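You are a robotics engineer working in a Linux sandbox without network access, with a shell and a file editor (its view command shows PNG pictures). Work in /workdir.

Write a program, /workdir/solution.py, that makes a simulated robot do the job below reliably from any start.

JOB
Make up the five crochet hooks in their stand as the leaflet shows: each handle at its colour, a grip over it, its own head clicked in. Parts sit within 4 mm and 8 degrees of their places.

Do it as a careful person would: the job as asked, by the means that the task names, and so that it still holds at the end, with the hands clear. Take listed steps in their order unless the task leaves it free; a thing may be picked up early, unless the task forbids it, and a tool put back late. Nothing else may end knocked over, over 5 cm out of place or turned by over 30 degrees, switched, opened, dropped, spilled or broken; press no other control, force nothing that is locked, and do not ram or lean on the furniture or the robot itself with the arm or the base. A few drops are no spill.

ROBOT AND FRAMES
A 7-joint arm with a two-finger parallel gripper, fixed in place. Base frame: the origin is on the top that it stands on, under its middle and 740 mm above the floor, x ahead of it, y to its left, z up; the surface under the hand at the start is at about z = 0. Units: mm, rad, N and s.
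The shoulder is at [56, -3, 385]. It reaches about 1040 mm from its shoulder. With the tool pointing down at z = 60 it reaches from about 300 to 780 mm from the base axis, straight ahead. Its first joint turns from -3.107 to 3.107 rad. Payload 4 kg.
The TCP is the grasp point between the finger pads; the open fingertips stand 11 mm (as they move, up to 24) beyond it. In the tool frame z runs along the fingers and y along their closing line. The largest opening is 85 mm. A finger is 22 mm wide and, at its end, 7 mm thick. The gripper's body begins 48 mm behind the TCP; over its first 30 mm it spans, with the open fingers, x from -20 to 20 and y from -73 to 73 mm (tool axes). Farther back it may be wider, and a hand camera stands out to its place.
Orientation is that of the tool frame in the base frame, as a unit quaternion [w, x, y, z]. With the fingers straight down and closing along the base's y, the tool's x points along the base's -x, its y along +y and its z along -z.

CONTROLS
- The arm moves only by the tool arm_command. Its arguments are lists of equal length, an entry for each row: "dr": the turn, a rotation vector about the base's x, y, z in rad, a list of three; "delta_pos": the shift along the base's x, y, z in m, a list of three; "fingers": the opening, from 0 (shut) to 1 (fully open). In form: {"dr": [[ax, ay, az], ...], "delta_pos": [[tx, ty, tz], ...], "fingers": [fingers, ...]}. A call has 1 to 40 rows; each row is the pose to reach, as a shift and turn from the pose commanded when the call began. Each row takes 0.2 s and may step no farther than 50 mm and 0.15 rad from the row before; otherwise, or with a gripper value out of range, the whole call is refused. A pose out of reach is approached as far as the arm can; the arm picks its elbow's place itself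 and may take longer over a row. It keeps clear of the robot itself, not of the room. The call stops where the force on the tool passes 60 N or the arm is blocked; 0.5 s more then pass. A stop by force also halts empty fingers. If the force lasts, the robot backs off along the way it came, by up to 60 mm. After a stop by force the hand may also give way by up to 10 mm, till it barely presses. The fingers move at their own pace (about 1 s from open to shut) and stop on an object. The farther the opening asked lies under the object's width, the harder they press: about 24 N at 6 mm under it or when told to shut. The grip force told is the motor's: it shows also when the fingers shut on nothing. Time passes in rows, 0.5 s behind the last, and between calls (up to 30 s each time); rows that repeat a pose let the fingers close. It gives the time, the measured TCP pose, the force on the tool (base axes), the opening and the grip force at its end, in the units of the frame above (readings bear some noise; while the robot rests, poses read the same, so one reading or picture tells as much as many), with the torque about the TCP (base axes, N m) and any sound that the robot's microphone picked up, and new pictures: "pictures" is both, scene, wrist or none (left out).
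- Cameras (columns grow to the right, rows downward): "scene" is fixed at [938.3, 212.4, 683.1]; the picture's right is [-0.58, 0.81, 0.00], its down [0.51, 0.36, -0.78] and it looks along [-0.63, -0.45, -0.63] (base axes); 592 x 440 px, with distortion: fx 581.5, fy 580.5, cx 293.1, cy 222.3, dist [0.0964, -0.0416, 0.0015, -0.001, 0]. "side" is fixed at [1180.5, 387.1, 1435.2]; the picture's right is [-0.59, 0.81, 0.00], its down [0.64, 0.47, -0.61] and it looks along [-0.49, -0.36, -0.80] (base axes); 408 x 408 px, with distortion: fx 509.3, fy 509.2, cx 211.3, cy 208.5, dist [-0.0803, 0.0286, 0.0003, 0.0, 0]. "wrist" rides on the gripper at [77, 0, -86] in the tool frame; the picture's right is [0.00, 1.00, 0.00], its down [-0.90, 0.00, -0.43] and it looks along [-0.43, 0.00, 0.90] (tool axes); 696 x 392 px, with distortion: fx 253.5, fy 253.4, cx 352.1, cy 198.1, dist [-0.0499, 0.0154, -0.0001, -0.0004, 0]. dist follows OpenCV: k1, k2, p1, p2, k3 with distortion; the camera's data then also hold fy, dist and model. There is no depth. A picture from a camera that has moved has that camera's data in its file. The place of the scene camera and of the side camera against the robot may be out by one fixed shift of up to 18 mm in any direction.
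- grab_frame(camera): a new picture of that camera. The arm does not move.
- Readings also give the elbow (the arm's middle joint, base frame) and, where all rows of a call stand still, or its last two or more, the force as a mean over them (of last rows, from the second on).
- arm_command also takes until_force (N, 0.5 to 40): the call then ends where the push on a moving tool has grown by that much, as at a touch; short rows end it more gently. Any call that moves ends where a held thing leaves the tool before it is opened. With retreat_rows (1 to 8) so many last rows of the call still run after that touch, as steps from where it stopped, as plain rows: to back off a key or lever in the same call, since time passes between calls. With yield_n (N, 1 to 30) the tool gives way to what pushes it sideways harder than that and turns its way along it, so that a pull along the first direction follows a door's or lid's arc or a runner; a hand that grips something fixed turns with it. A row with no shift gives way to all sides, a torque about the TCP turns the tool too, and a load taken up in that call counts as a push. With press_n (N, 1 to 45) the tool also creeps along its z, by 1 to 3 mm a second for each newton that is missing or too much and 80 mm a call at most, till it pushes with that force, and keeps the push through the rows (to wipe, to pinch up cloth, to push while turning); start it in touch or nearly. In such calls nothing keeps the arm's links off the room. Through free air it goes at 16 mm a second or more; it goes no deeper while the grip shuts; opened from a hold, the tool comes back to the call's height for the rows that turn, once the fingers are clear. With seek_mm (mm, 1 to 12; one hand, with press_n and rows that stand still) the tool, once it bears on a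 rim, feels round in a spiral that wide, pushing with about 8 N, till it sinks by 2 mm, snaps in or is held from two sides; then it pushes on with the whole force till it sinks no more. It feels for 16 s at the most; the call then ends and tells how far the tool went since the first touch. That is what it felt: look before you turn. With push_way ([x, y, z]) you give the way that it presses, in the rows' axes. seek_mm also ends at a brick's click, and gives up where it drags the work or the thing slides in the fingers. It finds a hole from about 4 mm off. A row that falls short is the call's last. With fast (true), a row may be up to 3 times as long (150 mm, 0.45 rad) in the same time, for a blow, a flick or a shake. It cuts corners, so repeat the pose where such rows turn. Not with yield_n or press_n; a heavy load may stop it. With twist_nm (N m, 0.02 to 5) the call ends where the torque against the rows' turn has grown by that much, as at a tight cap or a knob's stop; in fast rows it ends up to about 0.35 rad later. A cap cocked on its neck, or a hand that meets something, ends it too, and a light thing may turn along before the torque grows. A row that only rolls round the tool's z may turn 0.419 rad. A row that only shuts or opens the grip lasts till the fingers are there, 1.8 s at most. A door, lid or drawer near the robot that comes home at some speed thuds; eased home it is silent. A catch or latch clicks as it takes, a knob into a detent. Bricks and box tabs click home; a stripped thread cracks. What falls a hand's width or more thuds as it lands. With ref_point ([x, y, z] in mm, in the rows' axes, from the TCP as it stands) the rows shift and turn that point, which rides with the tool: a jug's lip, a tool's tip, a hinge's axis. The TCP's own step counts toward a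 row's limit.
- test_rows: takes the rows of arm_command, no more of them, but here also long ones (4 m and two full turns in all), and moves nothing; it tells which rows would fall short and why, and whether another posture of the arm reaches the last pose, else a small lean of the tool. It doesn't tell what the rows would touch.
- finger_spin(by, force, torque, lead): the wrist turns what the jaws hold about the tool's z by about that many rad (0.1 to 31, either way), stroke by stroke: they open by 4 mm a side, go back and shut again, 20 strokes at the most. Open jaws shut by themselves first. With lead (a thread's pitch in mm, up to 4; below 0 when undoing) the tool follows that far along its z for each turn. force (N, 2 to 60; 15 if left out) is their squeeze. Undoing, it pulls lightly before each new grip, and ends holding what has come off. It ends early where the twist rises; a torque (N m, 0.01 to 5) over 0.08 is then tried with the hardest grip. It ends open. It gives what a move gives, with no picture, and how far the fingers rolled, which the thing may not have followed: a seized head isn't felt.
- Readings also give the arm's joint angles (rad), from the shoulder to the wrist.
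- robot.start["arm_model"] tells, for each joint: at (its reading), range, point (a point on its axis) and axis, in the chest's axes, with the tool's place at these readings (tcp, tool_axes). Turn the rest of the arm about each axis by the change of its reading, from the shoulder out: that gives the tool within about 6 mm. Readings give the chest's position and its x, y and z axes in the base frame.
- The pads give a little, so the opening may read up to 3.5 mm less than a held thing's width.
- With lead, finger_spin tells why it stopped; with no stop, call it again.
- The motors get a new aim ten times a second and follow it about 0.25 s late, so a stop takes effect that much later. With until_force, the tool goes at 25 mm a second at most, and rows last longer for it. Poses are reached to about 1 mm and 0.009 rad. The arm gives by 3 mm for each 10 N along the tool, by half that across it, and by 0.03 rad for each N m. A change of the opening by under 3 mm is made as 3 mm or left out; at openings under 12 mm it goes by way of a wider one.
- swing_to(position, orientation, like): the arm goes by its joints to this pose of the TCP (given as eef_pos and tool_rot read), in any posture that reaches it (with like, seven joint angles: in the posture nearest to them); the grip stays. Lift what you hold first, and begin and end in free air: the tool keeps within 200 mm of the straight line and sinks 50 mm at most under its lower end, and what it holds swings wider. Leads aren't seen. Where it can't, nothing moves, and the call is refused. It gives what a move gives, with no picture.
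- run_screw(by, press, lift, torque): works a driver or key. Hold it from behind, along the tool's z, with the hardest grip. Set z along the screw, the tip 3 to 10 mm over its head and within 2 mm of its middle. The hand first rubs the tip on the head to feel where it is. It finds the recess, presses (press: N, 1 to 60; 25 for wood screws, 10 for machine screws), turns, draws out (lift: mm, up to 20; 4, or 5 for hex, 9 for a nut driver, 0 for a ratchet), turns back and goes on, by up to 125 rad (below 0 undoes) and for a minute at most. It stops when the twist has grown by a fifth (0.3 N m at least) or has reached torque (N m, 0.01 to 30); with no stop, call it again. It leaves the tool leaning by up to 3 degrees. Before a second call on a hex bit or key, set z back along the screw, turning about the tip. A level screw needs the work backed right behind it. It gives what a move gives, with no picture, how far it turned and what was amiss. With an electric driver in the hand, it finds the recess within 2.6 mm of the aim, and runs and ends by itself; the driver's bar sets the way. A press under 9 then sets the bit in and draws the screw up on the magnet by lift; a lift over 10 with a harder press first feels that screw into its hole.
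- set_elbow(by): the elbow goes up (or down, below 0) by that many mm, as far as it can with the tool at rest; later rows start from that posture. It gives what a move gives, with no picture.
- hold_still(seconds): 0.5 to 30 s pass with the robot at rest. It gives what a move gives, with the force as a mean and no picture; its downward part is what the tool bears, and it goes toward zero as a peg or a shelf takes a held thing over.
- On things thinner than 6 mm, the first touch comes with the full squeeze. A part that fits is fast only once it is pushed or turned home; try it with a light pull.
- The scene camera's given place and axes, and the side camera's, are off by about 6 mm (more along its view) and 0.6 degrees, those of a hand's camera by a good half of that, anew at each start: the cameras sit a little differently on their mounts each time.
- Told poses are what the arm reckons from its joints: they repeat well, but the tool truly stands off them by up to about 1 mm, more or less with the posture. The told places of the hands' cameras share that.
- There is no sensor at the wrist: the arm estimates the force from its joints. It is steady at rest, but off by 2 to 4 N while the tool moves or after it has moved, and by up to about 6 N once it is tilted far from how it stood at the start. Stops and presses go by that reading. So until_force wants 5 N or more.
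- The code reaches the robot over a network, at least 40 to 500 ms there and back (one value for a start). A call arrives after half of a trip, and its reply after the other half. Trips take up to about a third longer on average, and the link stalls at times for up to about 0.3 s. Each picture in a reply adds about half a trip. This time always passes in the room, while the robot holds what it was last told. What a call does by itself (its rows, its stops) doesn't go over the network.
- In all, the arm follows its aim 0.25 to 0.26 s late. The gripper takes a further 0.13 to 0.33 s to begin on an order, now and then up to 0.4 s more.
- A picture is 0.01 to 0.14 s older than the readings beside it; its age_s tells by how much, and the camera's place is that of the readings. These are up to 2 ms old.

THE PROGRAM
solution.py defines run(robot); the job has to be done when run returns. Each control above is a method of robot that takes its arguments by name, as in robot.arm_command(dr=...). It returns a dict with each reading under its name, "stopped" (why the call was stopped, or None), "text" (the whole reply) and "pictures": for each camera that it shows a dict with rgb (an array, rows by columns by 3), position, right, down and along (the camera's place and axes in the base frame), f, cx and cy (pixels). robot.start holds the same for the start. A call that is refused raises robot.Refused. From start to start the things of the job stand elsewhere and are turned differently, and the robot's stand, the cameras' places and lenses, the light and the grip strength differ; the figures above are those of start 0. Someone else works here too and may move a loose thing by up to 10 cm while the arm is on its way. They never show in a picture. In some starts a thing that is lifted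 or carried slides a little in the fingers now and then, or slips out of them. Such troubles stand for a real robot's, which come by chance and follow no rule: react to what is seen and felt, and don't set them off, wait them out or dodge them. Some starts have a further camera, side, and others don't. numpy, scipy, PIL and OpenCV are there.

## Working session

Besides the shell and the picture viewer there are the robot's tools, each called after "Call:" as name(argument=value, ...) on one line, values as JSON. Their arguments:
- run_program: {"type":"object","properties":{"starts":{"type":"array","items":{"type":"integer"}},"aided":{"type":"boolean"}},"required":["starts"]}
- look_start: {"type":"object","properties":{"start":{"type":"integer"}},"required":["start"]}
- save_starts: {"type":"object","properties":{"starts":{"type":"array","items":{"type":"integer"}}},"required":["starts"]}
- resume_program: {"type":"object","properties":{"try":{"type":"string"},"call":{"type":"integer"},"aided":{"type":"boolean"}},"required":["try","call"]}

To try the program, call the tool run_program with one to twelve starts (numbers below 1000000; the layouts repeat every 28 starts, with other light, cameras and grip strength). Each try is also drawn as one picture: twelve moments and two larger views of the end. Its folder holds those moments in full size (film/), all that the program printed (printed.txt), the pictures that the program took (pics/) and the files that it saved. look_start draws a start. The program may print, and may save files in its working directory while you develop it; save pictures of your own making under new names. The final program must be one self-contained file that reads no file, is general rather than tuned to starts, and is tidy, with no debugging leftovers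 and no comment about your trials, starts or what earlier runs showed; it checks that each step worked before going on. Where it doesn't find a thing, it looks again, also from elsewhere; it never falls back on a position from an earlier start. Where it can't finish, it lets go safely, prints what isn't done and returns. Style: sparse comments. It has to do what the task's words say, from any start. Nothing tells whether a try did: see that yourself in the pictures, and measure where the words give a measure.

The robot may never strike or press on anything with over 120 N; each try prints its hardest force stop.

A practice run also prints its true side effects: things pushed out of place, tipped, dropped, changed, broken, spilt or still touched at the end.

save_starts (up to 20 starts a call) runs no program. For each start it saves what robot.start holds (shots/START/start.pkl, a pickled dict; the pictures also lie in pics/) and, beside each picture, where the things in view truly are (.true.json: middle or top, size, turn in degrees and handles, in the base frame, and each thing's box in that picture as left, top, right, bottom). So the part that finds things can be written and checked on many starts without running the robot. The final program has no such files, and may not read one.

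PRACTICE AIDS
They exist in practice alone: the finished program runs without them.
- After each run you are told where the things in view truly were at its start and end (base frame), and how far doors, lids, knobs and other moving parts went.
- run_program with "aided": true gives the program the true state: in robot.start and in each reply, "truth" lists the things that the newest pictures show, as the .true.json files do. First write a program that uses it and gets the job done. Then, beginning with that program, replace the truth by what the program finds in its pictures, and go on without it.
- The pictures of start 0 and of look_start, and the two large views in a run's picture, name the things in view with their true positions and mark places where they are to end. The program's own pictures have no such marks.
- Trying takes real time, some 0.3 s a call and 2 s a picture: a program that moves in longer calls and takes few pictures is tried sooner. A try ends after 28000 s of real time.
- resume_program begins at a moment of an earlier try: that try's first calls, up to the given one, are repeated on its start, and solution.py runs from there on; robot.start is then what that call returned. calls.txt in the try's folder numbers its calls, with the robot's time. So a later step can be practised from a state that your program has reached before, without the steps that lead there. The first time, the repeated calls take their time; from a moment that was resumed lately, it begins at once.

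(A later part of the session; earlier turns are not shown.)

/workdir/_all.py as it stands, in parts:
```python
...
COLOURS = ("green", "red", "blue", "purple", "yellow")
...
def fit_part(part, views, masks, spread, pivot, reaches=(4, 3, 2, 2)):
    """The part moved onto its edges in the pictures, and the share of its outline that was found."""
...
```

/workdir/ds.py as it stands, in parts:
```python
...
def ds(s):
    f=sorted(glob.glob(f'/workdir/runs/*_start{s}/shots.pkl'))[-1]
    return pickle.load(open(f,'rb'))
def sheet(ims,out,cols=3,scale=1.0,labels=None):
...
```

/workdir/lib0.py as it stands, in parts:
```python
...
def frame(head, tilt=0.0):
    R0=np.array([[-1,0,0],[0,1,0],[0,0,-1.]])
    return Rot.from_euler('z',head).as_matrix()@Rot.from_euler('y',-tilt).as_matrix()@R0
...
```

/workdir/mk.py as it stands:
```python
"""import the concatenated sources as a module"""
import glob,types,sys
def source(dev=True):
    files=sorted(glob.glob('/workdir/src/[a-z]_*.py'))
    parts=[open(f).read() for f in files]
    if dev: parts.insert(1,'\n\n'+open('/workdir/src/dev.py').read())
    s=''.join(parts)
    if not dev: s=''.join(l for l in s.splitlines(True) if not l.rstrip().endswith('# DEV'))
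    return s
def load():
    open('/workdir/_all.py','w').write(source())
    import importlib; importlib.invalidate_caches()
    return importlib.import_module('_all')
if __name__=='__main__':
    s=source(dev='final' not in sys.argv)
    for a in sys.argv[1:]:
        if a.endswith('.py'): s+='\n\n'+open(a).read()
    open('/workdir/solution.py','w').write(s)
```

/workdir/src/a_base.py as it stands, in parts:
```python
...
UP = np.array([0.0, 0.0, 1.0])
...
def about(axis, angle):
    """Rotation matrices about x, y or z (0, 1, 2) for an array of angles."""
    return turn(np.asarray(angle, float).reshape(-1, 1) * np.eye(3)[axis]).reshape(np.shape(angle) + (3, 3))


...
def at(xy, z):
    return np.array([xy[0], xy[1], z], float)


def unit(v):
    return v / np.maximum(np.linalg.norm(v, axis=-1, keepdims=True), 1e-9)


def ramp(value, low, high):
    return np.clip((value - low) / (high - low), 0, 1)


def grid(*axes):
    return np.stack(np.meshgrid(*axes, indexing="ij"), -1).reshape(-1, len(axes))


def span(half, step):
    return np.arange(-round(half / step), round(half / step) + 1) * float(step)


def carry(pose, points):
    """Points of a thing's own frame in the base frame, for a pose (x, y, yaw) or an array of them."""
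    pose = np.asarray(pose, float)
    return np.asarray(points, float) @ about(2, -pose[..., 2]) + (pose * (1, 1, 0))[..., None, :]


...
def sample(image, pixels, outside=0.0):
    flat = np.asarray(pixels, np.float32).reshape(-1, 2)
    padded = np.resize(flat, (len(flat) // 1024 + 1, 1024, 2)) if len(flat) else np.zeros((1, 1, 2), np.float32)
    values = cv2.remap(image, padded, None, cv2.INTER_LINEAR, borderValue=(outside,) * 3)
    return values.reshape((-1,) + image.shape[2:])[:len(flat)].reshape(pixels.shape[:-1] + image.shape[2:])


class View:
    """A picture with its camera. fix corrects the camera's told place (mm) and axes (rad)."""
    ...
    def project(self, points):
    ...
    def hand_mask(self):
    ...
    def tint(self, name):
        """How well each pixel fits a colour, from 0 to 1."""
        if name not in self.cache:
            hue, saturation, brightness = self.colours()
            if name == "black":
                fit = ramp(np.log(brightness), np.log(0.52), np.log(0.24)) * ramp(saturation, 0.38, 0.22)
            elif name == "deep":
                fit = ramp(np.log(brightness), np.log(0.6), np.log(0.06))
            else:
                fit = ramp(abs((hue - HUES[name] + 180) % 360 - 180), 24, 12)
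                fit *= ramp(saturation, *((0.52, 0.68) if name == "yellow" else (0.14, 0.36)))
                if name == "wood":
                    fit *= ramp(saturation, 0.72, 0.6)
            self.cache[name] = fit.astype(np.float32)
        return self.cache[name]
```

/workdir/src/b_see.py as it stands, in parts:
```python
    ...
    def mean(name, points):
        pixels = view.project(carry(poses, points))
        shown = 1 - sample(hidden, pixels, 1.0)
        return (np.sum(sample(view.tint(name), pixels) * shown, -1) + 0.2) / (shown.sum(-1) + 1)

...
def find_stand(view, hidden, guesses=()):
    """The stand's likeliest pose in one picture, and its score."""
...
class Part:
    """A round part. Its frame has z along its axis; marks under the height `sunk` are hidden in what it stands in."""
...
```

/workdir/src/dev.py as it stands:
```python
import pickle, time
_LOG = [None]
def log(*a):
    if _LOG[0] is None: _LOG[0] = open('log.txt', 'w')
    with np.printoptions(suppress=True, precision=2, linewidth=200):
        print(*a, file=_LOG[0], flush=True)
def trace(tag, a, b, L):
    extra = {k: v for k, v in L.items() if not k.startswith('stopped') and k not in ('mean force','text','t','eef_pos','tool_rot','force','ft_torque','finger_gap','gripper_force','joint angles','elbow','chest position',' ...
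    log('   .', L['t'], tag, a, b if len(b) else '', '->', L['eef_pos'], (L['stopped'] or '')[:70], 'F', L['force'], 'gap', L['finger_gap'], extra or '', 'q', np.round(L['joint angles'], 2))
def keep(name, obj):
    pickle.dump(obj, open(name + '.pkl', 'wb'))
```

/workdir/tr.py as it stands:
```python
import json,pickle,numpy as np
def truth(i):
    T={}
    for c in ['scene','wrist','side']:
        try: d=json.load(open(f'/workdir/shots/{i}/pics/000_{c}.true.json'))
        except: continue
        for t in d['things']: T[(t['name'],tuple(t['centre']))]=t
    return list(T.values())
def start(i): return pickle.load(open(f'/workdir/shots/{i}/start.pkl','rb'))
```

View /workdir/v/a.png

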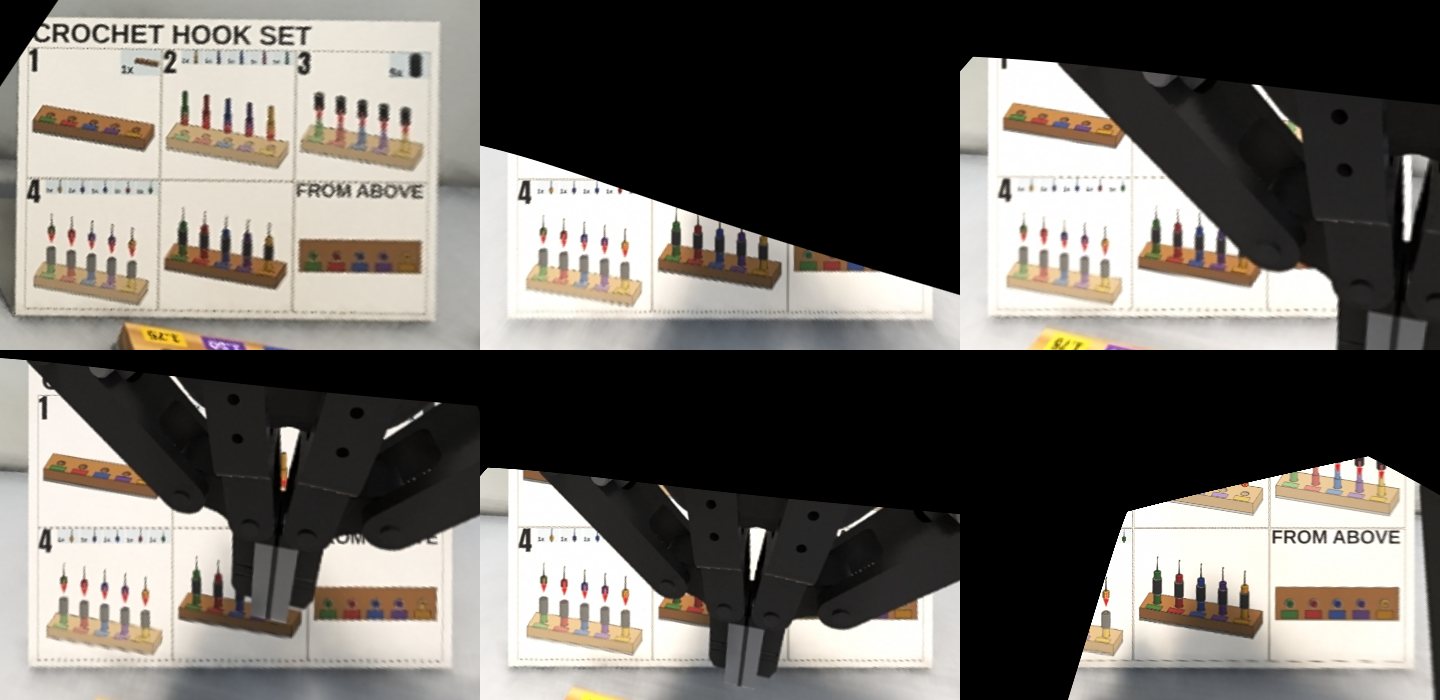

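```bash
cd /workdir && cat >> src/b_see.py <<'E'


def likeness(part, feet, axes, views, masks):
    """For many places of a part, how much it stands out there in the pictures, from about 0 to 1."""
    low, high = max(part.sunk, part.profile[0, 0]) + 2, part.profile[part.profile[:, 1] > 4][-1, 0] - 2
    heights = np.linspace(low, high, 5)
    radii = np.interp(heights, *part.profile.T)[:, None]
    middles = feet[:, None] + axes[:, None] * heights[:, None]
    total, weights = 0, 0.02
    for view, mask in zip(views, masks):
        sight = middles[:, 2:3] - view.place
        distance = np.linalg.norm(sight, axis=2, keepdims=True)
        side = unit(np.cross(axes[:, None], sight))
        ahead, margin = unit(np.cross(sight, side)), 1.5 + 2.2 * distance / view.focal[0]
        facing_eye = abs(np.sum(axes[:, None] * sight, 2, keepdims=True)) / distance
        end = ahead * (facing_eye * radii.max() + margin + 2 * np.sqrt(1.0001 - facing_eye ** 2))
        wide = side * (np.maximum(radii, facing_eye ** 8 * radii.max()) + margin)
        groups = (np.concatenate([middles + 0.55 * side * radii, middles - 0.55 * side * radii], 1),
                  np.concatenate([middles[:, ::2] + wide[:, ::2], middles[:, ::2] - wide[:, ::2]]
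                                 + [middles[:, :1] - end, middles[:, -1:] + end] * 2, 1))
        means, seen = [], 1
        for points in groups:
            pixels = view.project(points)
            shown = 1 - sample(mask, pixels, 1.0)
            means.append(np.sum(sample(view.tint(part.colour), pixels) * shown, 1) / (shown.sum(1) + 1e-3))
            seen = seen * shown.mean(1)
        weight = seen * ramp(distance[:, 0, 0], 900, 0) ** 2
        total, weights = total + weight * (means[0] - means[1]), weights + weight
    return total / weights


def upright(axis, across=None):
    """A frame with z along axis, and y level or as near to `across` as can be."""
    across = np.cross(UP, axis + (1e-6, 0, 0)) if across is None else across
    x = unit(np.cross(across, axis))
    return np.stack([x, np.cross(axis, x), axis], 1)


def candidates(part, middles, axes, views, masks, count):
    """The likeliest few poses of a part, with its middle at one of the points and along one of the axes."""
    centre = np.mean([max(part.sunk, part.profile[0, 0]), part.profile[part.profile[:, 1] > 4][-1, 0]])
    fits, shown = 0, 0.1
    for view, mask in zip(views, masks):
        pixels = view.project(middles)
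        free = 1 - sample(mask, pixels, 1.0)
        fits, shown = fits + free * sample(view.tint(part.colour), pixels), shown + free
    middles = middles[fits > 0.35 * shown]
    middles, axes = np.repeat(middles, len(axes), 0), np.tile(axes, (len(middles), 1))
    scores, found = likeness(part, middles - centre * axes, axes, views, masks), []
    while len(found) < count and len(scores) and scores.max() > 0.25:
        k = scores.argmax()
        found.append((scores[k], Part(part.kind, part.colour, middles[k] - centre * axes[k], upright(axes[k]), part.sunk)))
        scores[np.linalg.norm(middles - middles[k], axis=1) < 17] = 0
    return found


# ---------------------------------------------------------------- the leaflet

LEAN, LEAFLET = np.radians(30), (420.0, 300.0)
# The drawn stands of its six panels: (across, up the sheet) of the left and the right end.
DRAWINGS = np.array([[(-197, 204), (-77, 187)], [(-59, 180), (62, 162)], [(75, 180), (195, 162)],
                     [(-193, 47), (-78, 28)], [(-60, 66), (62, 46)], [(75, 65), (197, 65)]], float)


def leaflet_score(poses, views):
    def on_sheet(drawings, shares, rises):
        u, s = np.concatenate([drawings[:, 0] + k * (drawings[:, 1] - drawings[:, 0]) + (0, rise)
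                               for k in shares for rise in rises]).T
        return carry(poses, np.c_[u, s * np.sin(LEAN), s * np.cos(LEAN)])

    ink = on_sheet(DRAWINGS, (0.07, 0.5, 0.93), (-5, 5))
    paper = np.concatenate([on_sheet(DRAWINGS, (0.2, 0.8), (-23,)), on_sheet(DRAWINGS[[0, 5]], (0.2, 0.8), (26,)),
                            on_sheet(DRAWINGS, (-0.06, 1.06), (0,))], 1)
    total = 0
    for view in views:
        means, seen = [], 1
        for points in (ink, paper):
            pixels = view.project(points)
            shown = 1 - sample(view.hand_mask(), pixels, 1.0)
            means.append(np.sum(sample(view.tint("ink"), pixels) * shown, 1) / (shown.sum(1) + 1))
            seen = np.minimum(seen, shown.mean(1))
        total = total + seen * (means[0] - 1.3 * means[1])
    return total


def find_leaflet(views, poses):
    for size in (4, 2, 1):
        poses = poses[np.argsort(-leaflet_score(poses, views))[:10]]
        poses = (poses[:, None] + grid(span(4, 2), span(4, 2), span(0.02, 0.01)) * size).reshape(-1, 3)
    scores = leaflet_score(poses, views)
    return poses[scores.argmax()], scores.max()


def leaflet_guesses(stand):
    across, back, yaw = grid(span(260, 20), np.arange(50, 300, 14), np.arange(0, 2 * np.pi, 0.11)).T
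    c, s = np.cos(yaw), np.sin(yaw)
    return np.c_[stand[0] + c * across - s * back, stand[1] + s * across + c * back, yaw]
E
python3 - <<'E'
s=open('/workdir/src/a_base.py').read()
s=s.replace('''            else:
                fit = ramp(abs((hue''','''            elif name == "ink":
                fit = ramp(saturation, 0.13, 0.3)
            else:
                fit = ramp(abs((hue''')
open('/workdir/src/a_base.py','w').write(s)
E
cat > t8.py <<'E'
import mk; M=mk.load(); from _all import *
from ds import *
import tr,time,pickle,sys
np.set_printoptions(suppress=True,precision=2,linewidth=200)
ims=[]
for i in range(28):
    st=tr.start(i); views=[View(p,gap=85 if n=='wrist' else None) for n,p in st['pictures'].items() if n!='side']
    stand=find_stand(views[0],views[0].hand_mask())[0]
    t0=time.time(); pose,sc=find_leaflet(views[:1],leaflet_guesses(stand)); t1=time.time()-t0
    print(i,pose,round(sc,2),round(t1,1),'rel',((at(stand,0)-at(pose,0))@about(2,pose[2])).round()[:2],end=' | ' if i%2==0 else '\n')
    v=views[0]; im=v.rgb.astype(np.uint8).copy()
    c=v.project(carry(pose,[(u,s*.5,s*.866) for u,s in ((-210,0),(210,0),(210,300),(-210,300))]))
    cv2.polylines(im,[c.astype(np.int32)],True,(255,0,0),2); ims.append(im)
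sheet(ims,'v/a.png',7,0.42,range(28))
E
python3 t8.py
```

```text
0 [ 398.68 -401.97    3.22] 0.86 1.0 rel [  7. -99.] | 1 [  65.7  -589.98    2.39] 0.78 0.4 rel [ -45. -173.]
2 [ -17.7  -573.39    2.4 ] 0.81 0.4 rel [ -62. -146.] | 3 [ 425.65 -379.34    3.12] 0.85 0.3 rel [  2. -88.]
4 [ 406.99 -486.75    3.22] 0.76 0.8 rel [  82. -139.] | 5 [  25.84 -492.47    2.52] 0.85 0.4 rel [-102. -117.]
6 [794.47  86.46   3.87] 0.81 0.3 rel [ -57. -169.] | 7 [ 439.5  -414.01    3.05] 0.71 0.3 rel [  32. -139.]
8 [ 683.13 -447.13    2.91] 0.73 0.5 rel [  56. -118.] | 9 [ 396.7  -504.21    3.25] 0.83 0.7 rel [ -57. -112.]
10 [378.74 455.77   4.8 ] 0.83 0.3 rel [ -13. -103.] | 11 [  26.31 -621.75    2.44] 0.79 0.4 rel [ -77. -131.]
12 [ 422.65 -410.35    2.96] 0.69 0.3 rel [  19. -121.] | 13 [ 179.25 -664.66    2.35] 0.82 0.3 rel [ 119. -167.]
14 [ 280.72 -525.5     3.22] 0.81 0.3 rel [-104. -151.] | 15 [  97.32 -592.7     2.2 ] 0.82 0.3 rel [  82. -131.]
16 [ 501.57 -393.38    3.04] 0.83 0.3 rel [  52. -105.] | 17 [  11.75 -657.95    2.25] 0.8 0.3 rel [  49. -137.]
18 [556.94 -26.83   3.02] 0.82 0.4 rel [  49. -139.] | 19 [  15.48 -462.41    2.42] 0.81 0.3 rel [-140. -116.]
20 [ 113.04 -623.16    2.48] 0.75 0.4 rel [  21. -148.] | 21 [ -25.76 -599.05    2.45] 0.65 0.4 rel [-100. -116.]
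22 [ -39.01 -456.35    2.53] 0.64 0.3 rel [-170.  -99.] | 23 [ 461.8  -290.49    3.18] 0.79 1.0 rel [  10. -111.]
24 [ 235.52 -579.2     2.38] 0.82 0.6 rel [ 105. -108.] | 25 [  86.01 -602.92    2.45] 0.76 0.4 rel [-37. -83.]
26 [ 119.3  -616.44    2.43] 0.7 0.4 rel [  37. -169.] | 27 [ 416.69 -462.6     3.22] 0.73 0.4 rel [  17. -161.]
```

View /workdir/v/a.png

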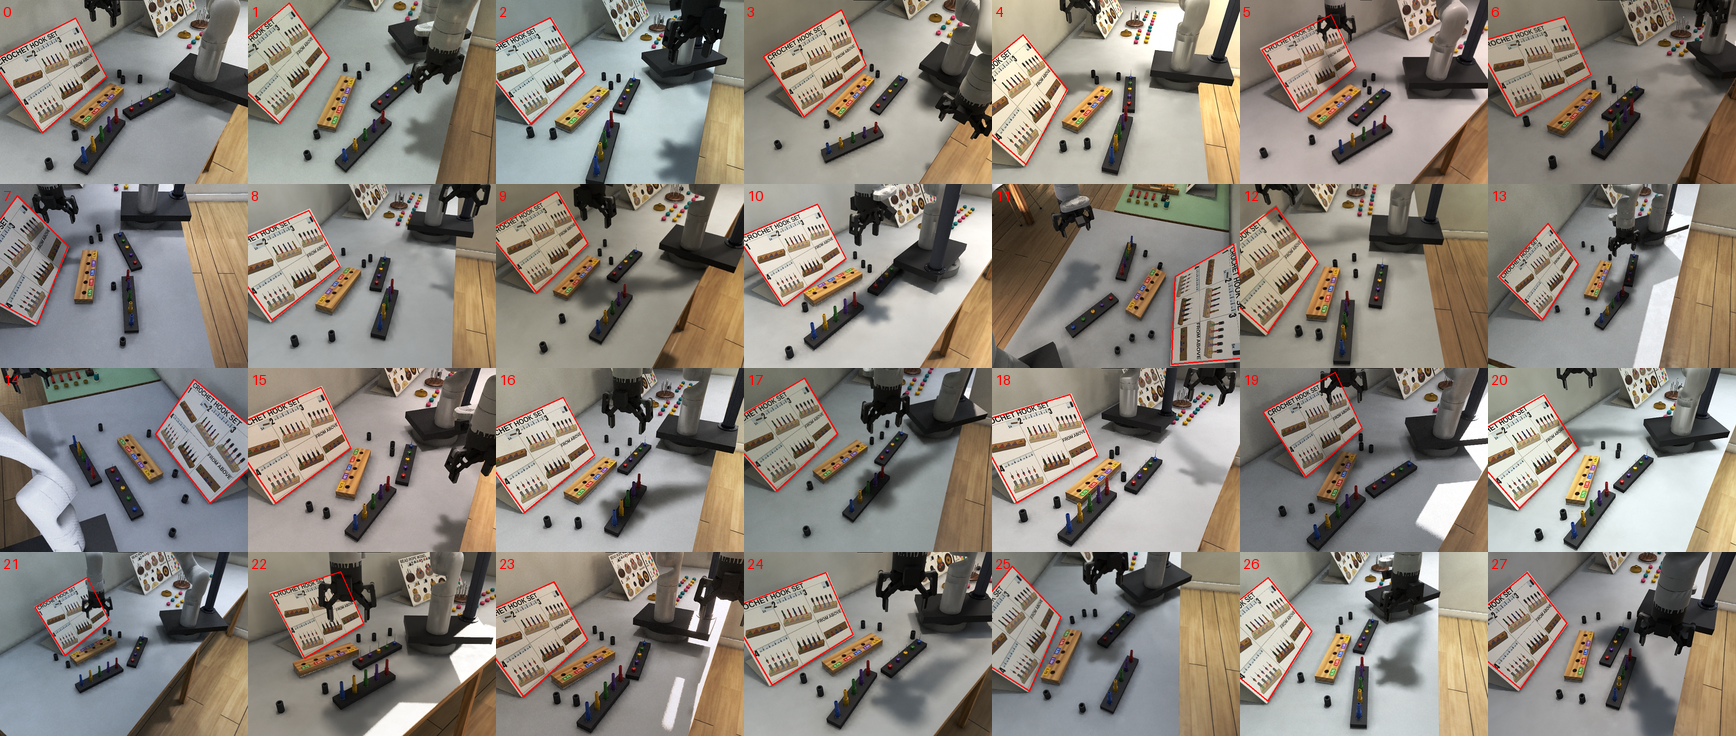

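```bash
cd /workdir && cat > t9.py <<'E'
import mk; M=mk.load(); from _all import *
from ds import *
import tr,time,pickle,sys
np.set_printoptions(suppress=True,precision=1,linewidth=200)
CAL=pickle.load(open('cal.pkl','rb'))
for s in CAL:
    d=ds(s); views=[View(sh['pic'],CAL[s][0],gap=sh['gap']) for sh in d['shots'][:8]]; masks=[v.hand_mask() for v in views]
    stand=CAL[s][1]; t0=time.time()
    xy=grid(span(520,4),span(520,4)); xy=xy[np.hypot(*xy.T)<520]+stand[:2]
    for kind,z0,sunk,zc in (('handle',6,16,57),('head',10,-1,30),('grip',0,-1,19.5)):
        line=[]
        for col in (COLOURS if kind!='grip' else ['black']):
            T=np.array([t['centre'][:2] for t in d['truth'] if kind in t['name'] and (col in t['name'] or kind=='grip')])
            found=candidates(Part(kind,col,(0,0,0),sunk=sunk),np.c_[xy,np.full(len(xy),zc)],UP[None],views,masks,3 if kind!='grip' else 8)
            o=[]
            for sc,p in found:
                q,share=fit_part(p,views,masks,(4,4,.01,.01,.01),20,(3,2,2)); sc2=likeness(q,q.foot[None],q.frame[None,:,2],views,masks)[0]
                e=np.linalg.norm(T-q.foot[:2],axis=1).min(); o.append(('*' if e<4 else '')+'%.2f/%.2f'%(sc2,share)+('(%.1f)'%e if 1.5<e<4 else ''))
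            line.append(' '.join(o))
        print(s,kind,' | '.join(line))
    print('   t',round(time.time()-t0,1))
E
python3 t9.py
```

```text
0 handle *0.97/0.85 0.26/0.12 | *0.99/0.84 0.54/0.21 0.43/0.14 | *0.95/0.82 0.50/0.25 0.38/0.13 | *0.98/0.80 0.54/0.21 0.42/0.20 | *0.93/0.81 0.38/0.12 0.28/0.17
0 head *0.96/0.87 0.71/0.56 0.56/0.31 | *0.99/0.83 0.81/0.70 0.67/0.47 | *0.98/0.85 0.82/0.40 0.74/0.58 | *0.99/0.87 0.79/0.57 0.44/0.30 | *0.98/0.89 0.69/0.65 0.62/0.25
0 grip *0.96/0.93 *0.96/0.95 *0.96/0.95 *0.94/0.95 *0.91/0.93 0.49/0.24 0.50/0.60 0.50/0.50
   t 5.5
3 handle *0.97/0.82 0.55/0.21 0.33/0.13 | *0.98/0.78 0.55/0.22 0.45/0.15 | *0.98/0.87 0.57/0.22 0.69/0.37 | *0.96/0.83 0.51/0.19 0.39/0.21 | *0.95/0.79 0.44/0.09 0.37/0.36
3 head *0.99/0.89 0.79/0.53 0.49/0.39 | *0.98/0.80 0.77/0.35 0.79/0.54 | *0.99/0.77 0.87/0.38 0.82/0.57 | *0.99/0.83 0.78/0.62 0.77/0.41 | *0.99/0.89 0.79/0.64 0.74/0.19
3 grip *0.96/0.92 *0.93/0.89 *0.90/0.91 *0.92/0.87 *0.57/0.57 0.56/0.22 0.52/0.15 0.47/0.14
   t 4.7
6 handle *0.96/0.82 0.58/0.25 0.32/0.14 | *0.98/0.78 0.69/0.27 0.40/0.12 | *0.95/0.83(2.0) 0.46/0.18 0.44/0.14 | *0.98/0.82(1.9) 0.64/0.23 0.38/0.22 | *0.92/0.78 0.56/0.26 0.39/0.14
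6 head *0.99/0.90 0.73/0.53 0.65/0.41 | *0.99/0.83 0.83/0.53 0.68/0.33 | *0.99/0.84 0.81/0.41 0.71/0.57 | *0.99/0.82(1.7) 0.74/0.50 0.80/0.44 | *0.99/0.81(1.6) 0.74/0.63 0.66/0.35
6 grip *0.97/0.94 *0.97/0.95(1.9) *0.95/0.96(1.7) *0.96/0.91(2.4) *0.94/0.94(2.3) 0.43/0.25 0.92/0.44 0.38/0.20
   t 6.5
10 handle *0.92/0.84 0.36/0.11 0.35/0.12 | *0.98/0.75 0.47/0.34 0.52/0.20 | *0.96/0.80 0.42/0.18 0.43/0.21 | *0.96/0.80 0.36/0.19 0.52/0.21 | *0.81/0.73 0.35/0.14
10 head *0.97/0.84(1.6) 0.67/0.52 0.64/0.32 | *0.99/0.86 0.76/0.65 0.66/0.36 | *0.99/0.85 0.69/0.40 0.71/0.56 | *0.99/0.86 0.77/0.59 0.60/0.42 | *0.96/0.88(1.5) 0.62/0.59 0.58/0.27
10 grip *0.96/0.94 *0.96/0.93 *0.94/0.93 *0.90/0.93 *0.87/0.86 0.57/0.30 0.35/0.17 0.39/0.00
   t 6.1
13 handle *0.93/0.81 0.31/0.13 0.25/0.04 | *0.98/0.79 0.44/0.13 0.45/0.16 | *0.97/0.81 0.48/0.26 0.38/0.27 | *0.94/0.75 0.43/0.19 0.45/0.18 | *0.93/0.79 0.41/0.12
13 head *0.99/0.86 0.69/0.52 0.47/0.15 | *0.98/0.71 0.81/0.49 0.70/0.42 | *0.99/0.80 0.81/0.39 0.76/0.55 | *0.98/0.83 0.74/0.43 0.73/0.47 | *0.98/0.85 0.69/0.23 0.75/0.60
13 grip *0.93/0.87 *0.95/0.89 *0.92/0.89 *0.93/0.89 *0.93/0.90 0.47/0.20 0.46/0.17 0.73/0.31
   t 6.5
19 handle *0.96/0.86 0.33/0.14 | *0.99/0.84 0.44/0.15 0.41/0.19 | *0.94/0.82 0.54/0.21 0.33/0.18 | *0.97/0.87 0.36/0.12 | *0.94/0.78 0.45/0.10 0.22/0.12
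19 head *0.96/0.87(1.7) 0.75/0.60 0.58/0.33 | *0.98/0.83 0.80/0.63 0.70/0.40 | *0.95/0.88 0.78/0.38 0.75/0.51 | *0.98/0.90 0.78/0.42 0.72/0.55 | *0.98/0.88 0.73/0.63 0.64/0.24
19 grip *0.96/0.94(1.5) *0.96/0.94 *0.97/0.94 *0.92/0.92 *0.93/0.93 0.44/0.11 0.42/0.10 0.55/0.23
   t 6.0
20 handle *0.94/0.67 0.37/0.10 | *0.96/0.71 0.36/0.12 0.44/0.21 | *0.92/0.69 0.51/0.28 0.56/0.15 | *0.93/0.66 0.38/0.21 | *0.92/0.68 0.30/0.07
20 head *0.98/0.71 0.70/0.37 0.51/0.36 | *0.98/0.78 0.77/0.52 0.74/0.34 | *0.98/0.72 0.86/0.43 0.70/0.35 | *0.94/0.67 0.76/0.44 0.72/0.35 | *0.67/0.79 0.74/0.54 0.56/0.20
20 grip *0.96/0.85 *0.94/0.86 *0.89/0.88 *0.89/0.83 *0.89/0.81 0.51/0.40 0.52/0.27 0.50/0.00
   t 5.3
21 handle *0.93/0.81 0.32/0.10 | *0.98/0.80 0.42/0.15 0.33/0.12 | *0.92/0.77 0.40/0.18 0.37/0.21 | *0.98/0.80 0.37/0.20 | *0.80/0.69 0.45/0.11
21 head *0.99/0.89 0.68/0.48 0.54/0.43 | *0.98/0.80 0.78/0.52 0.67/0.36 | *0.99/0.82 0.74/0.42 0.64/0.51 | *0.98/0.87(1.5) 0.78/0.52 0.66/0.37 | *0.98/0.88 0.64/0.28 0.61/0.26
21 grip *0.97/0.93 *0.94/0.92 *0.95/0.95 *0.94/0.92 *0.95/0.92 0.47/0.15 0.47/0.15 0.47/0.17
   t 6.5
22 handle *0.97/0.87 0.27/0.12 0.25/0.12 | *0.98/0.84 0.46/0.17 0.51/0.11 | *0.97/0.90 0.51/0.23 0.22/0.09 | *0.96/0.85 0.40/0.20 0.46/0.16 | *0.93/0.78 0.43/0.11 0.25/0.09
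22 head *0.99/0.84 0.78/0.61 0.55/0.31 | *0.99/0.84 0.79/0.60 0.66/0.36 | *0.98/0.81 0.81/0.38 0.78/0.58 | *0.99/0.85 0.75/0.52 0.77/0.41 | *0.99/0.84 0.78/0.64 0.71/0.20
22 grip *0.97/0.92 *0.97/0.94 *0.95/0.92 *0.92/0.90 *0.90/0.93 0.47/0.59 0.50/0.18 0.41/0.20
   t 7.1
23 handle *0.98/0.86 0.31/0.12 | *0.98/0.81 0.44/0.14 0.49/0.21 | *0.93/0.80 0.52/0.26 0.33/0.18 | *0.98/0.87 0.47/0.15 0.52/0.20 | *0.93/0.79 0.43/0.12 0.27/0.21
23 head *0.99/0.85 0.78/0.60 0.48/0.36 | *0.98/0.90 0.78/0.51 0.69/0.40 | *0.99/0.83 0.81/0.36 0.74/0.40 | *0.99/0.88 0.78/0.60 0.78/0.44 | *0.99/0.84 0.77/0.69 0.60/0.29
23 grip *0.98/0.93 *0.96/0.90 *0.97/0.93 *0.95/0.95 *0.89/0.92 0.51/0.16 0.95/0.37 0.67/0.24
   t 8.1
14 handle *0.93/0.87 0.34/0.11 0.33/0.11 | *0.98/0.81 0.52/0.21 0.42/0.14 | *0.91/0.77 0.49/0.25 0.52/0.19 | *0.98/0.87 0.49/0.20 0.43/0.18 | *0.81/0.74 0.42/0.08
14 head *0.99/0.90 0.70/0.56 0.56/0.32 | *0.99/0.86 0.78/0.55 0.65/0.39 | *0.99/0.85 0.83/0.33 0.70/0.49 | *0.99/0.88 0.78/0.62 0.77/0.42 | *0.99/0.86 0.71/0.24 0.66/0.28
14 grip *0.96/0.93 *0.94/0.95 *0.93/0.93 *0.93/0.94 *0.90/0.93 0.46/0.23 0.41/0.22 0.48/0.39
   t 5.9
8 handle *0.98/0.88 0.43/0.18 0.30/0.12 | *0.98/0.85 0.62/0.28 0.59/0.23 | *0.88/0.81 0.45/0.18 0.39/0.16 | *0.98/0.83 0.51/0.23 0.38/0.14 | *0.89/0.78 0.47/0.12 0.44/0.20
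8 head *0.99/0.89 0.79/0.59 0.64/0.28 | *0.99/0.86 0.78/0.60 0.73/0.51 | *0.99/0.85 0.75/0.37 0.65/0.41 | *0.99/0.88 0.81/0.60 0.64/0.36 | *0.99/0.86 0.67/0.28 0.70/0.65
8 grip *0.98/0.95 *0.95/0.93 *0.95/0.94 *0.96/0.95 *0.94/0.97 0.49/0.28 0.55/0.18 0.48/0.22
   t 5.6
```

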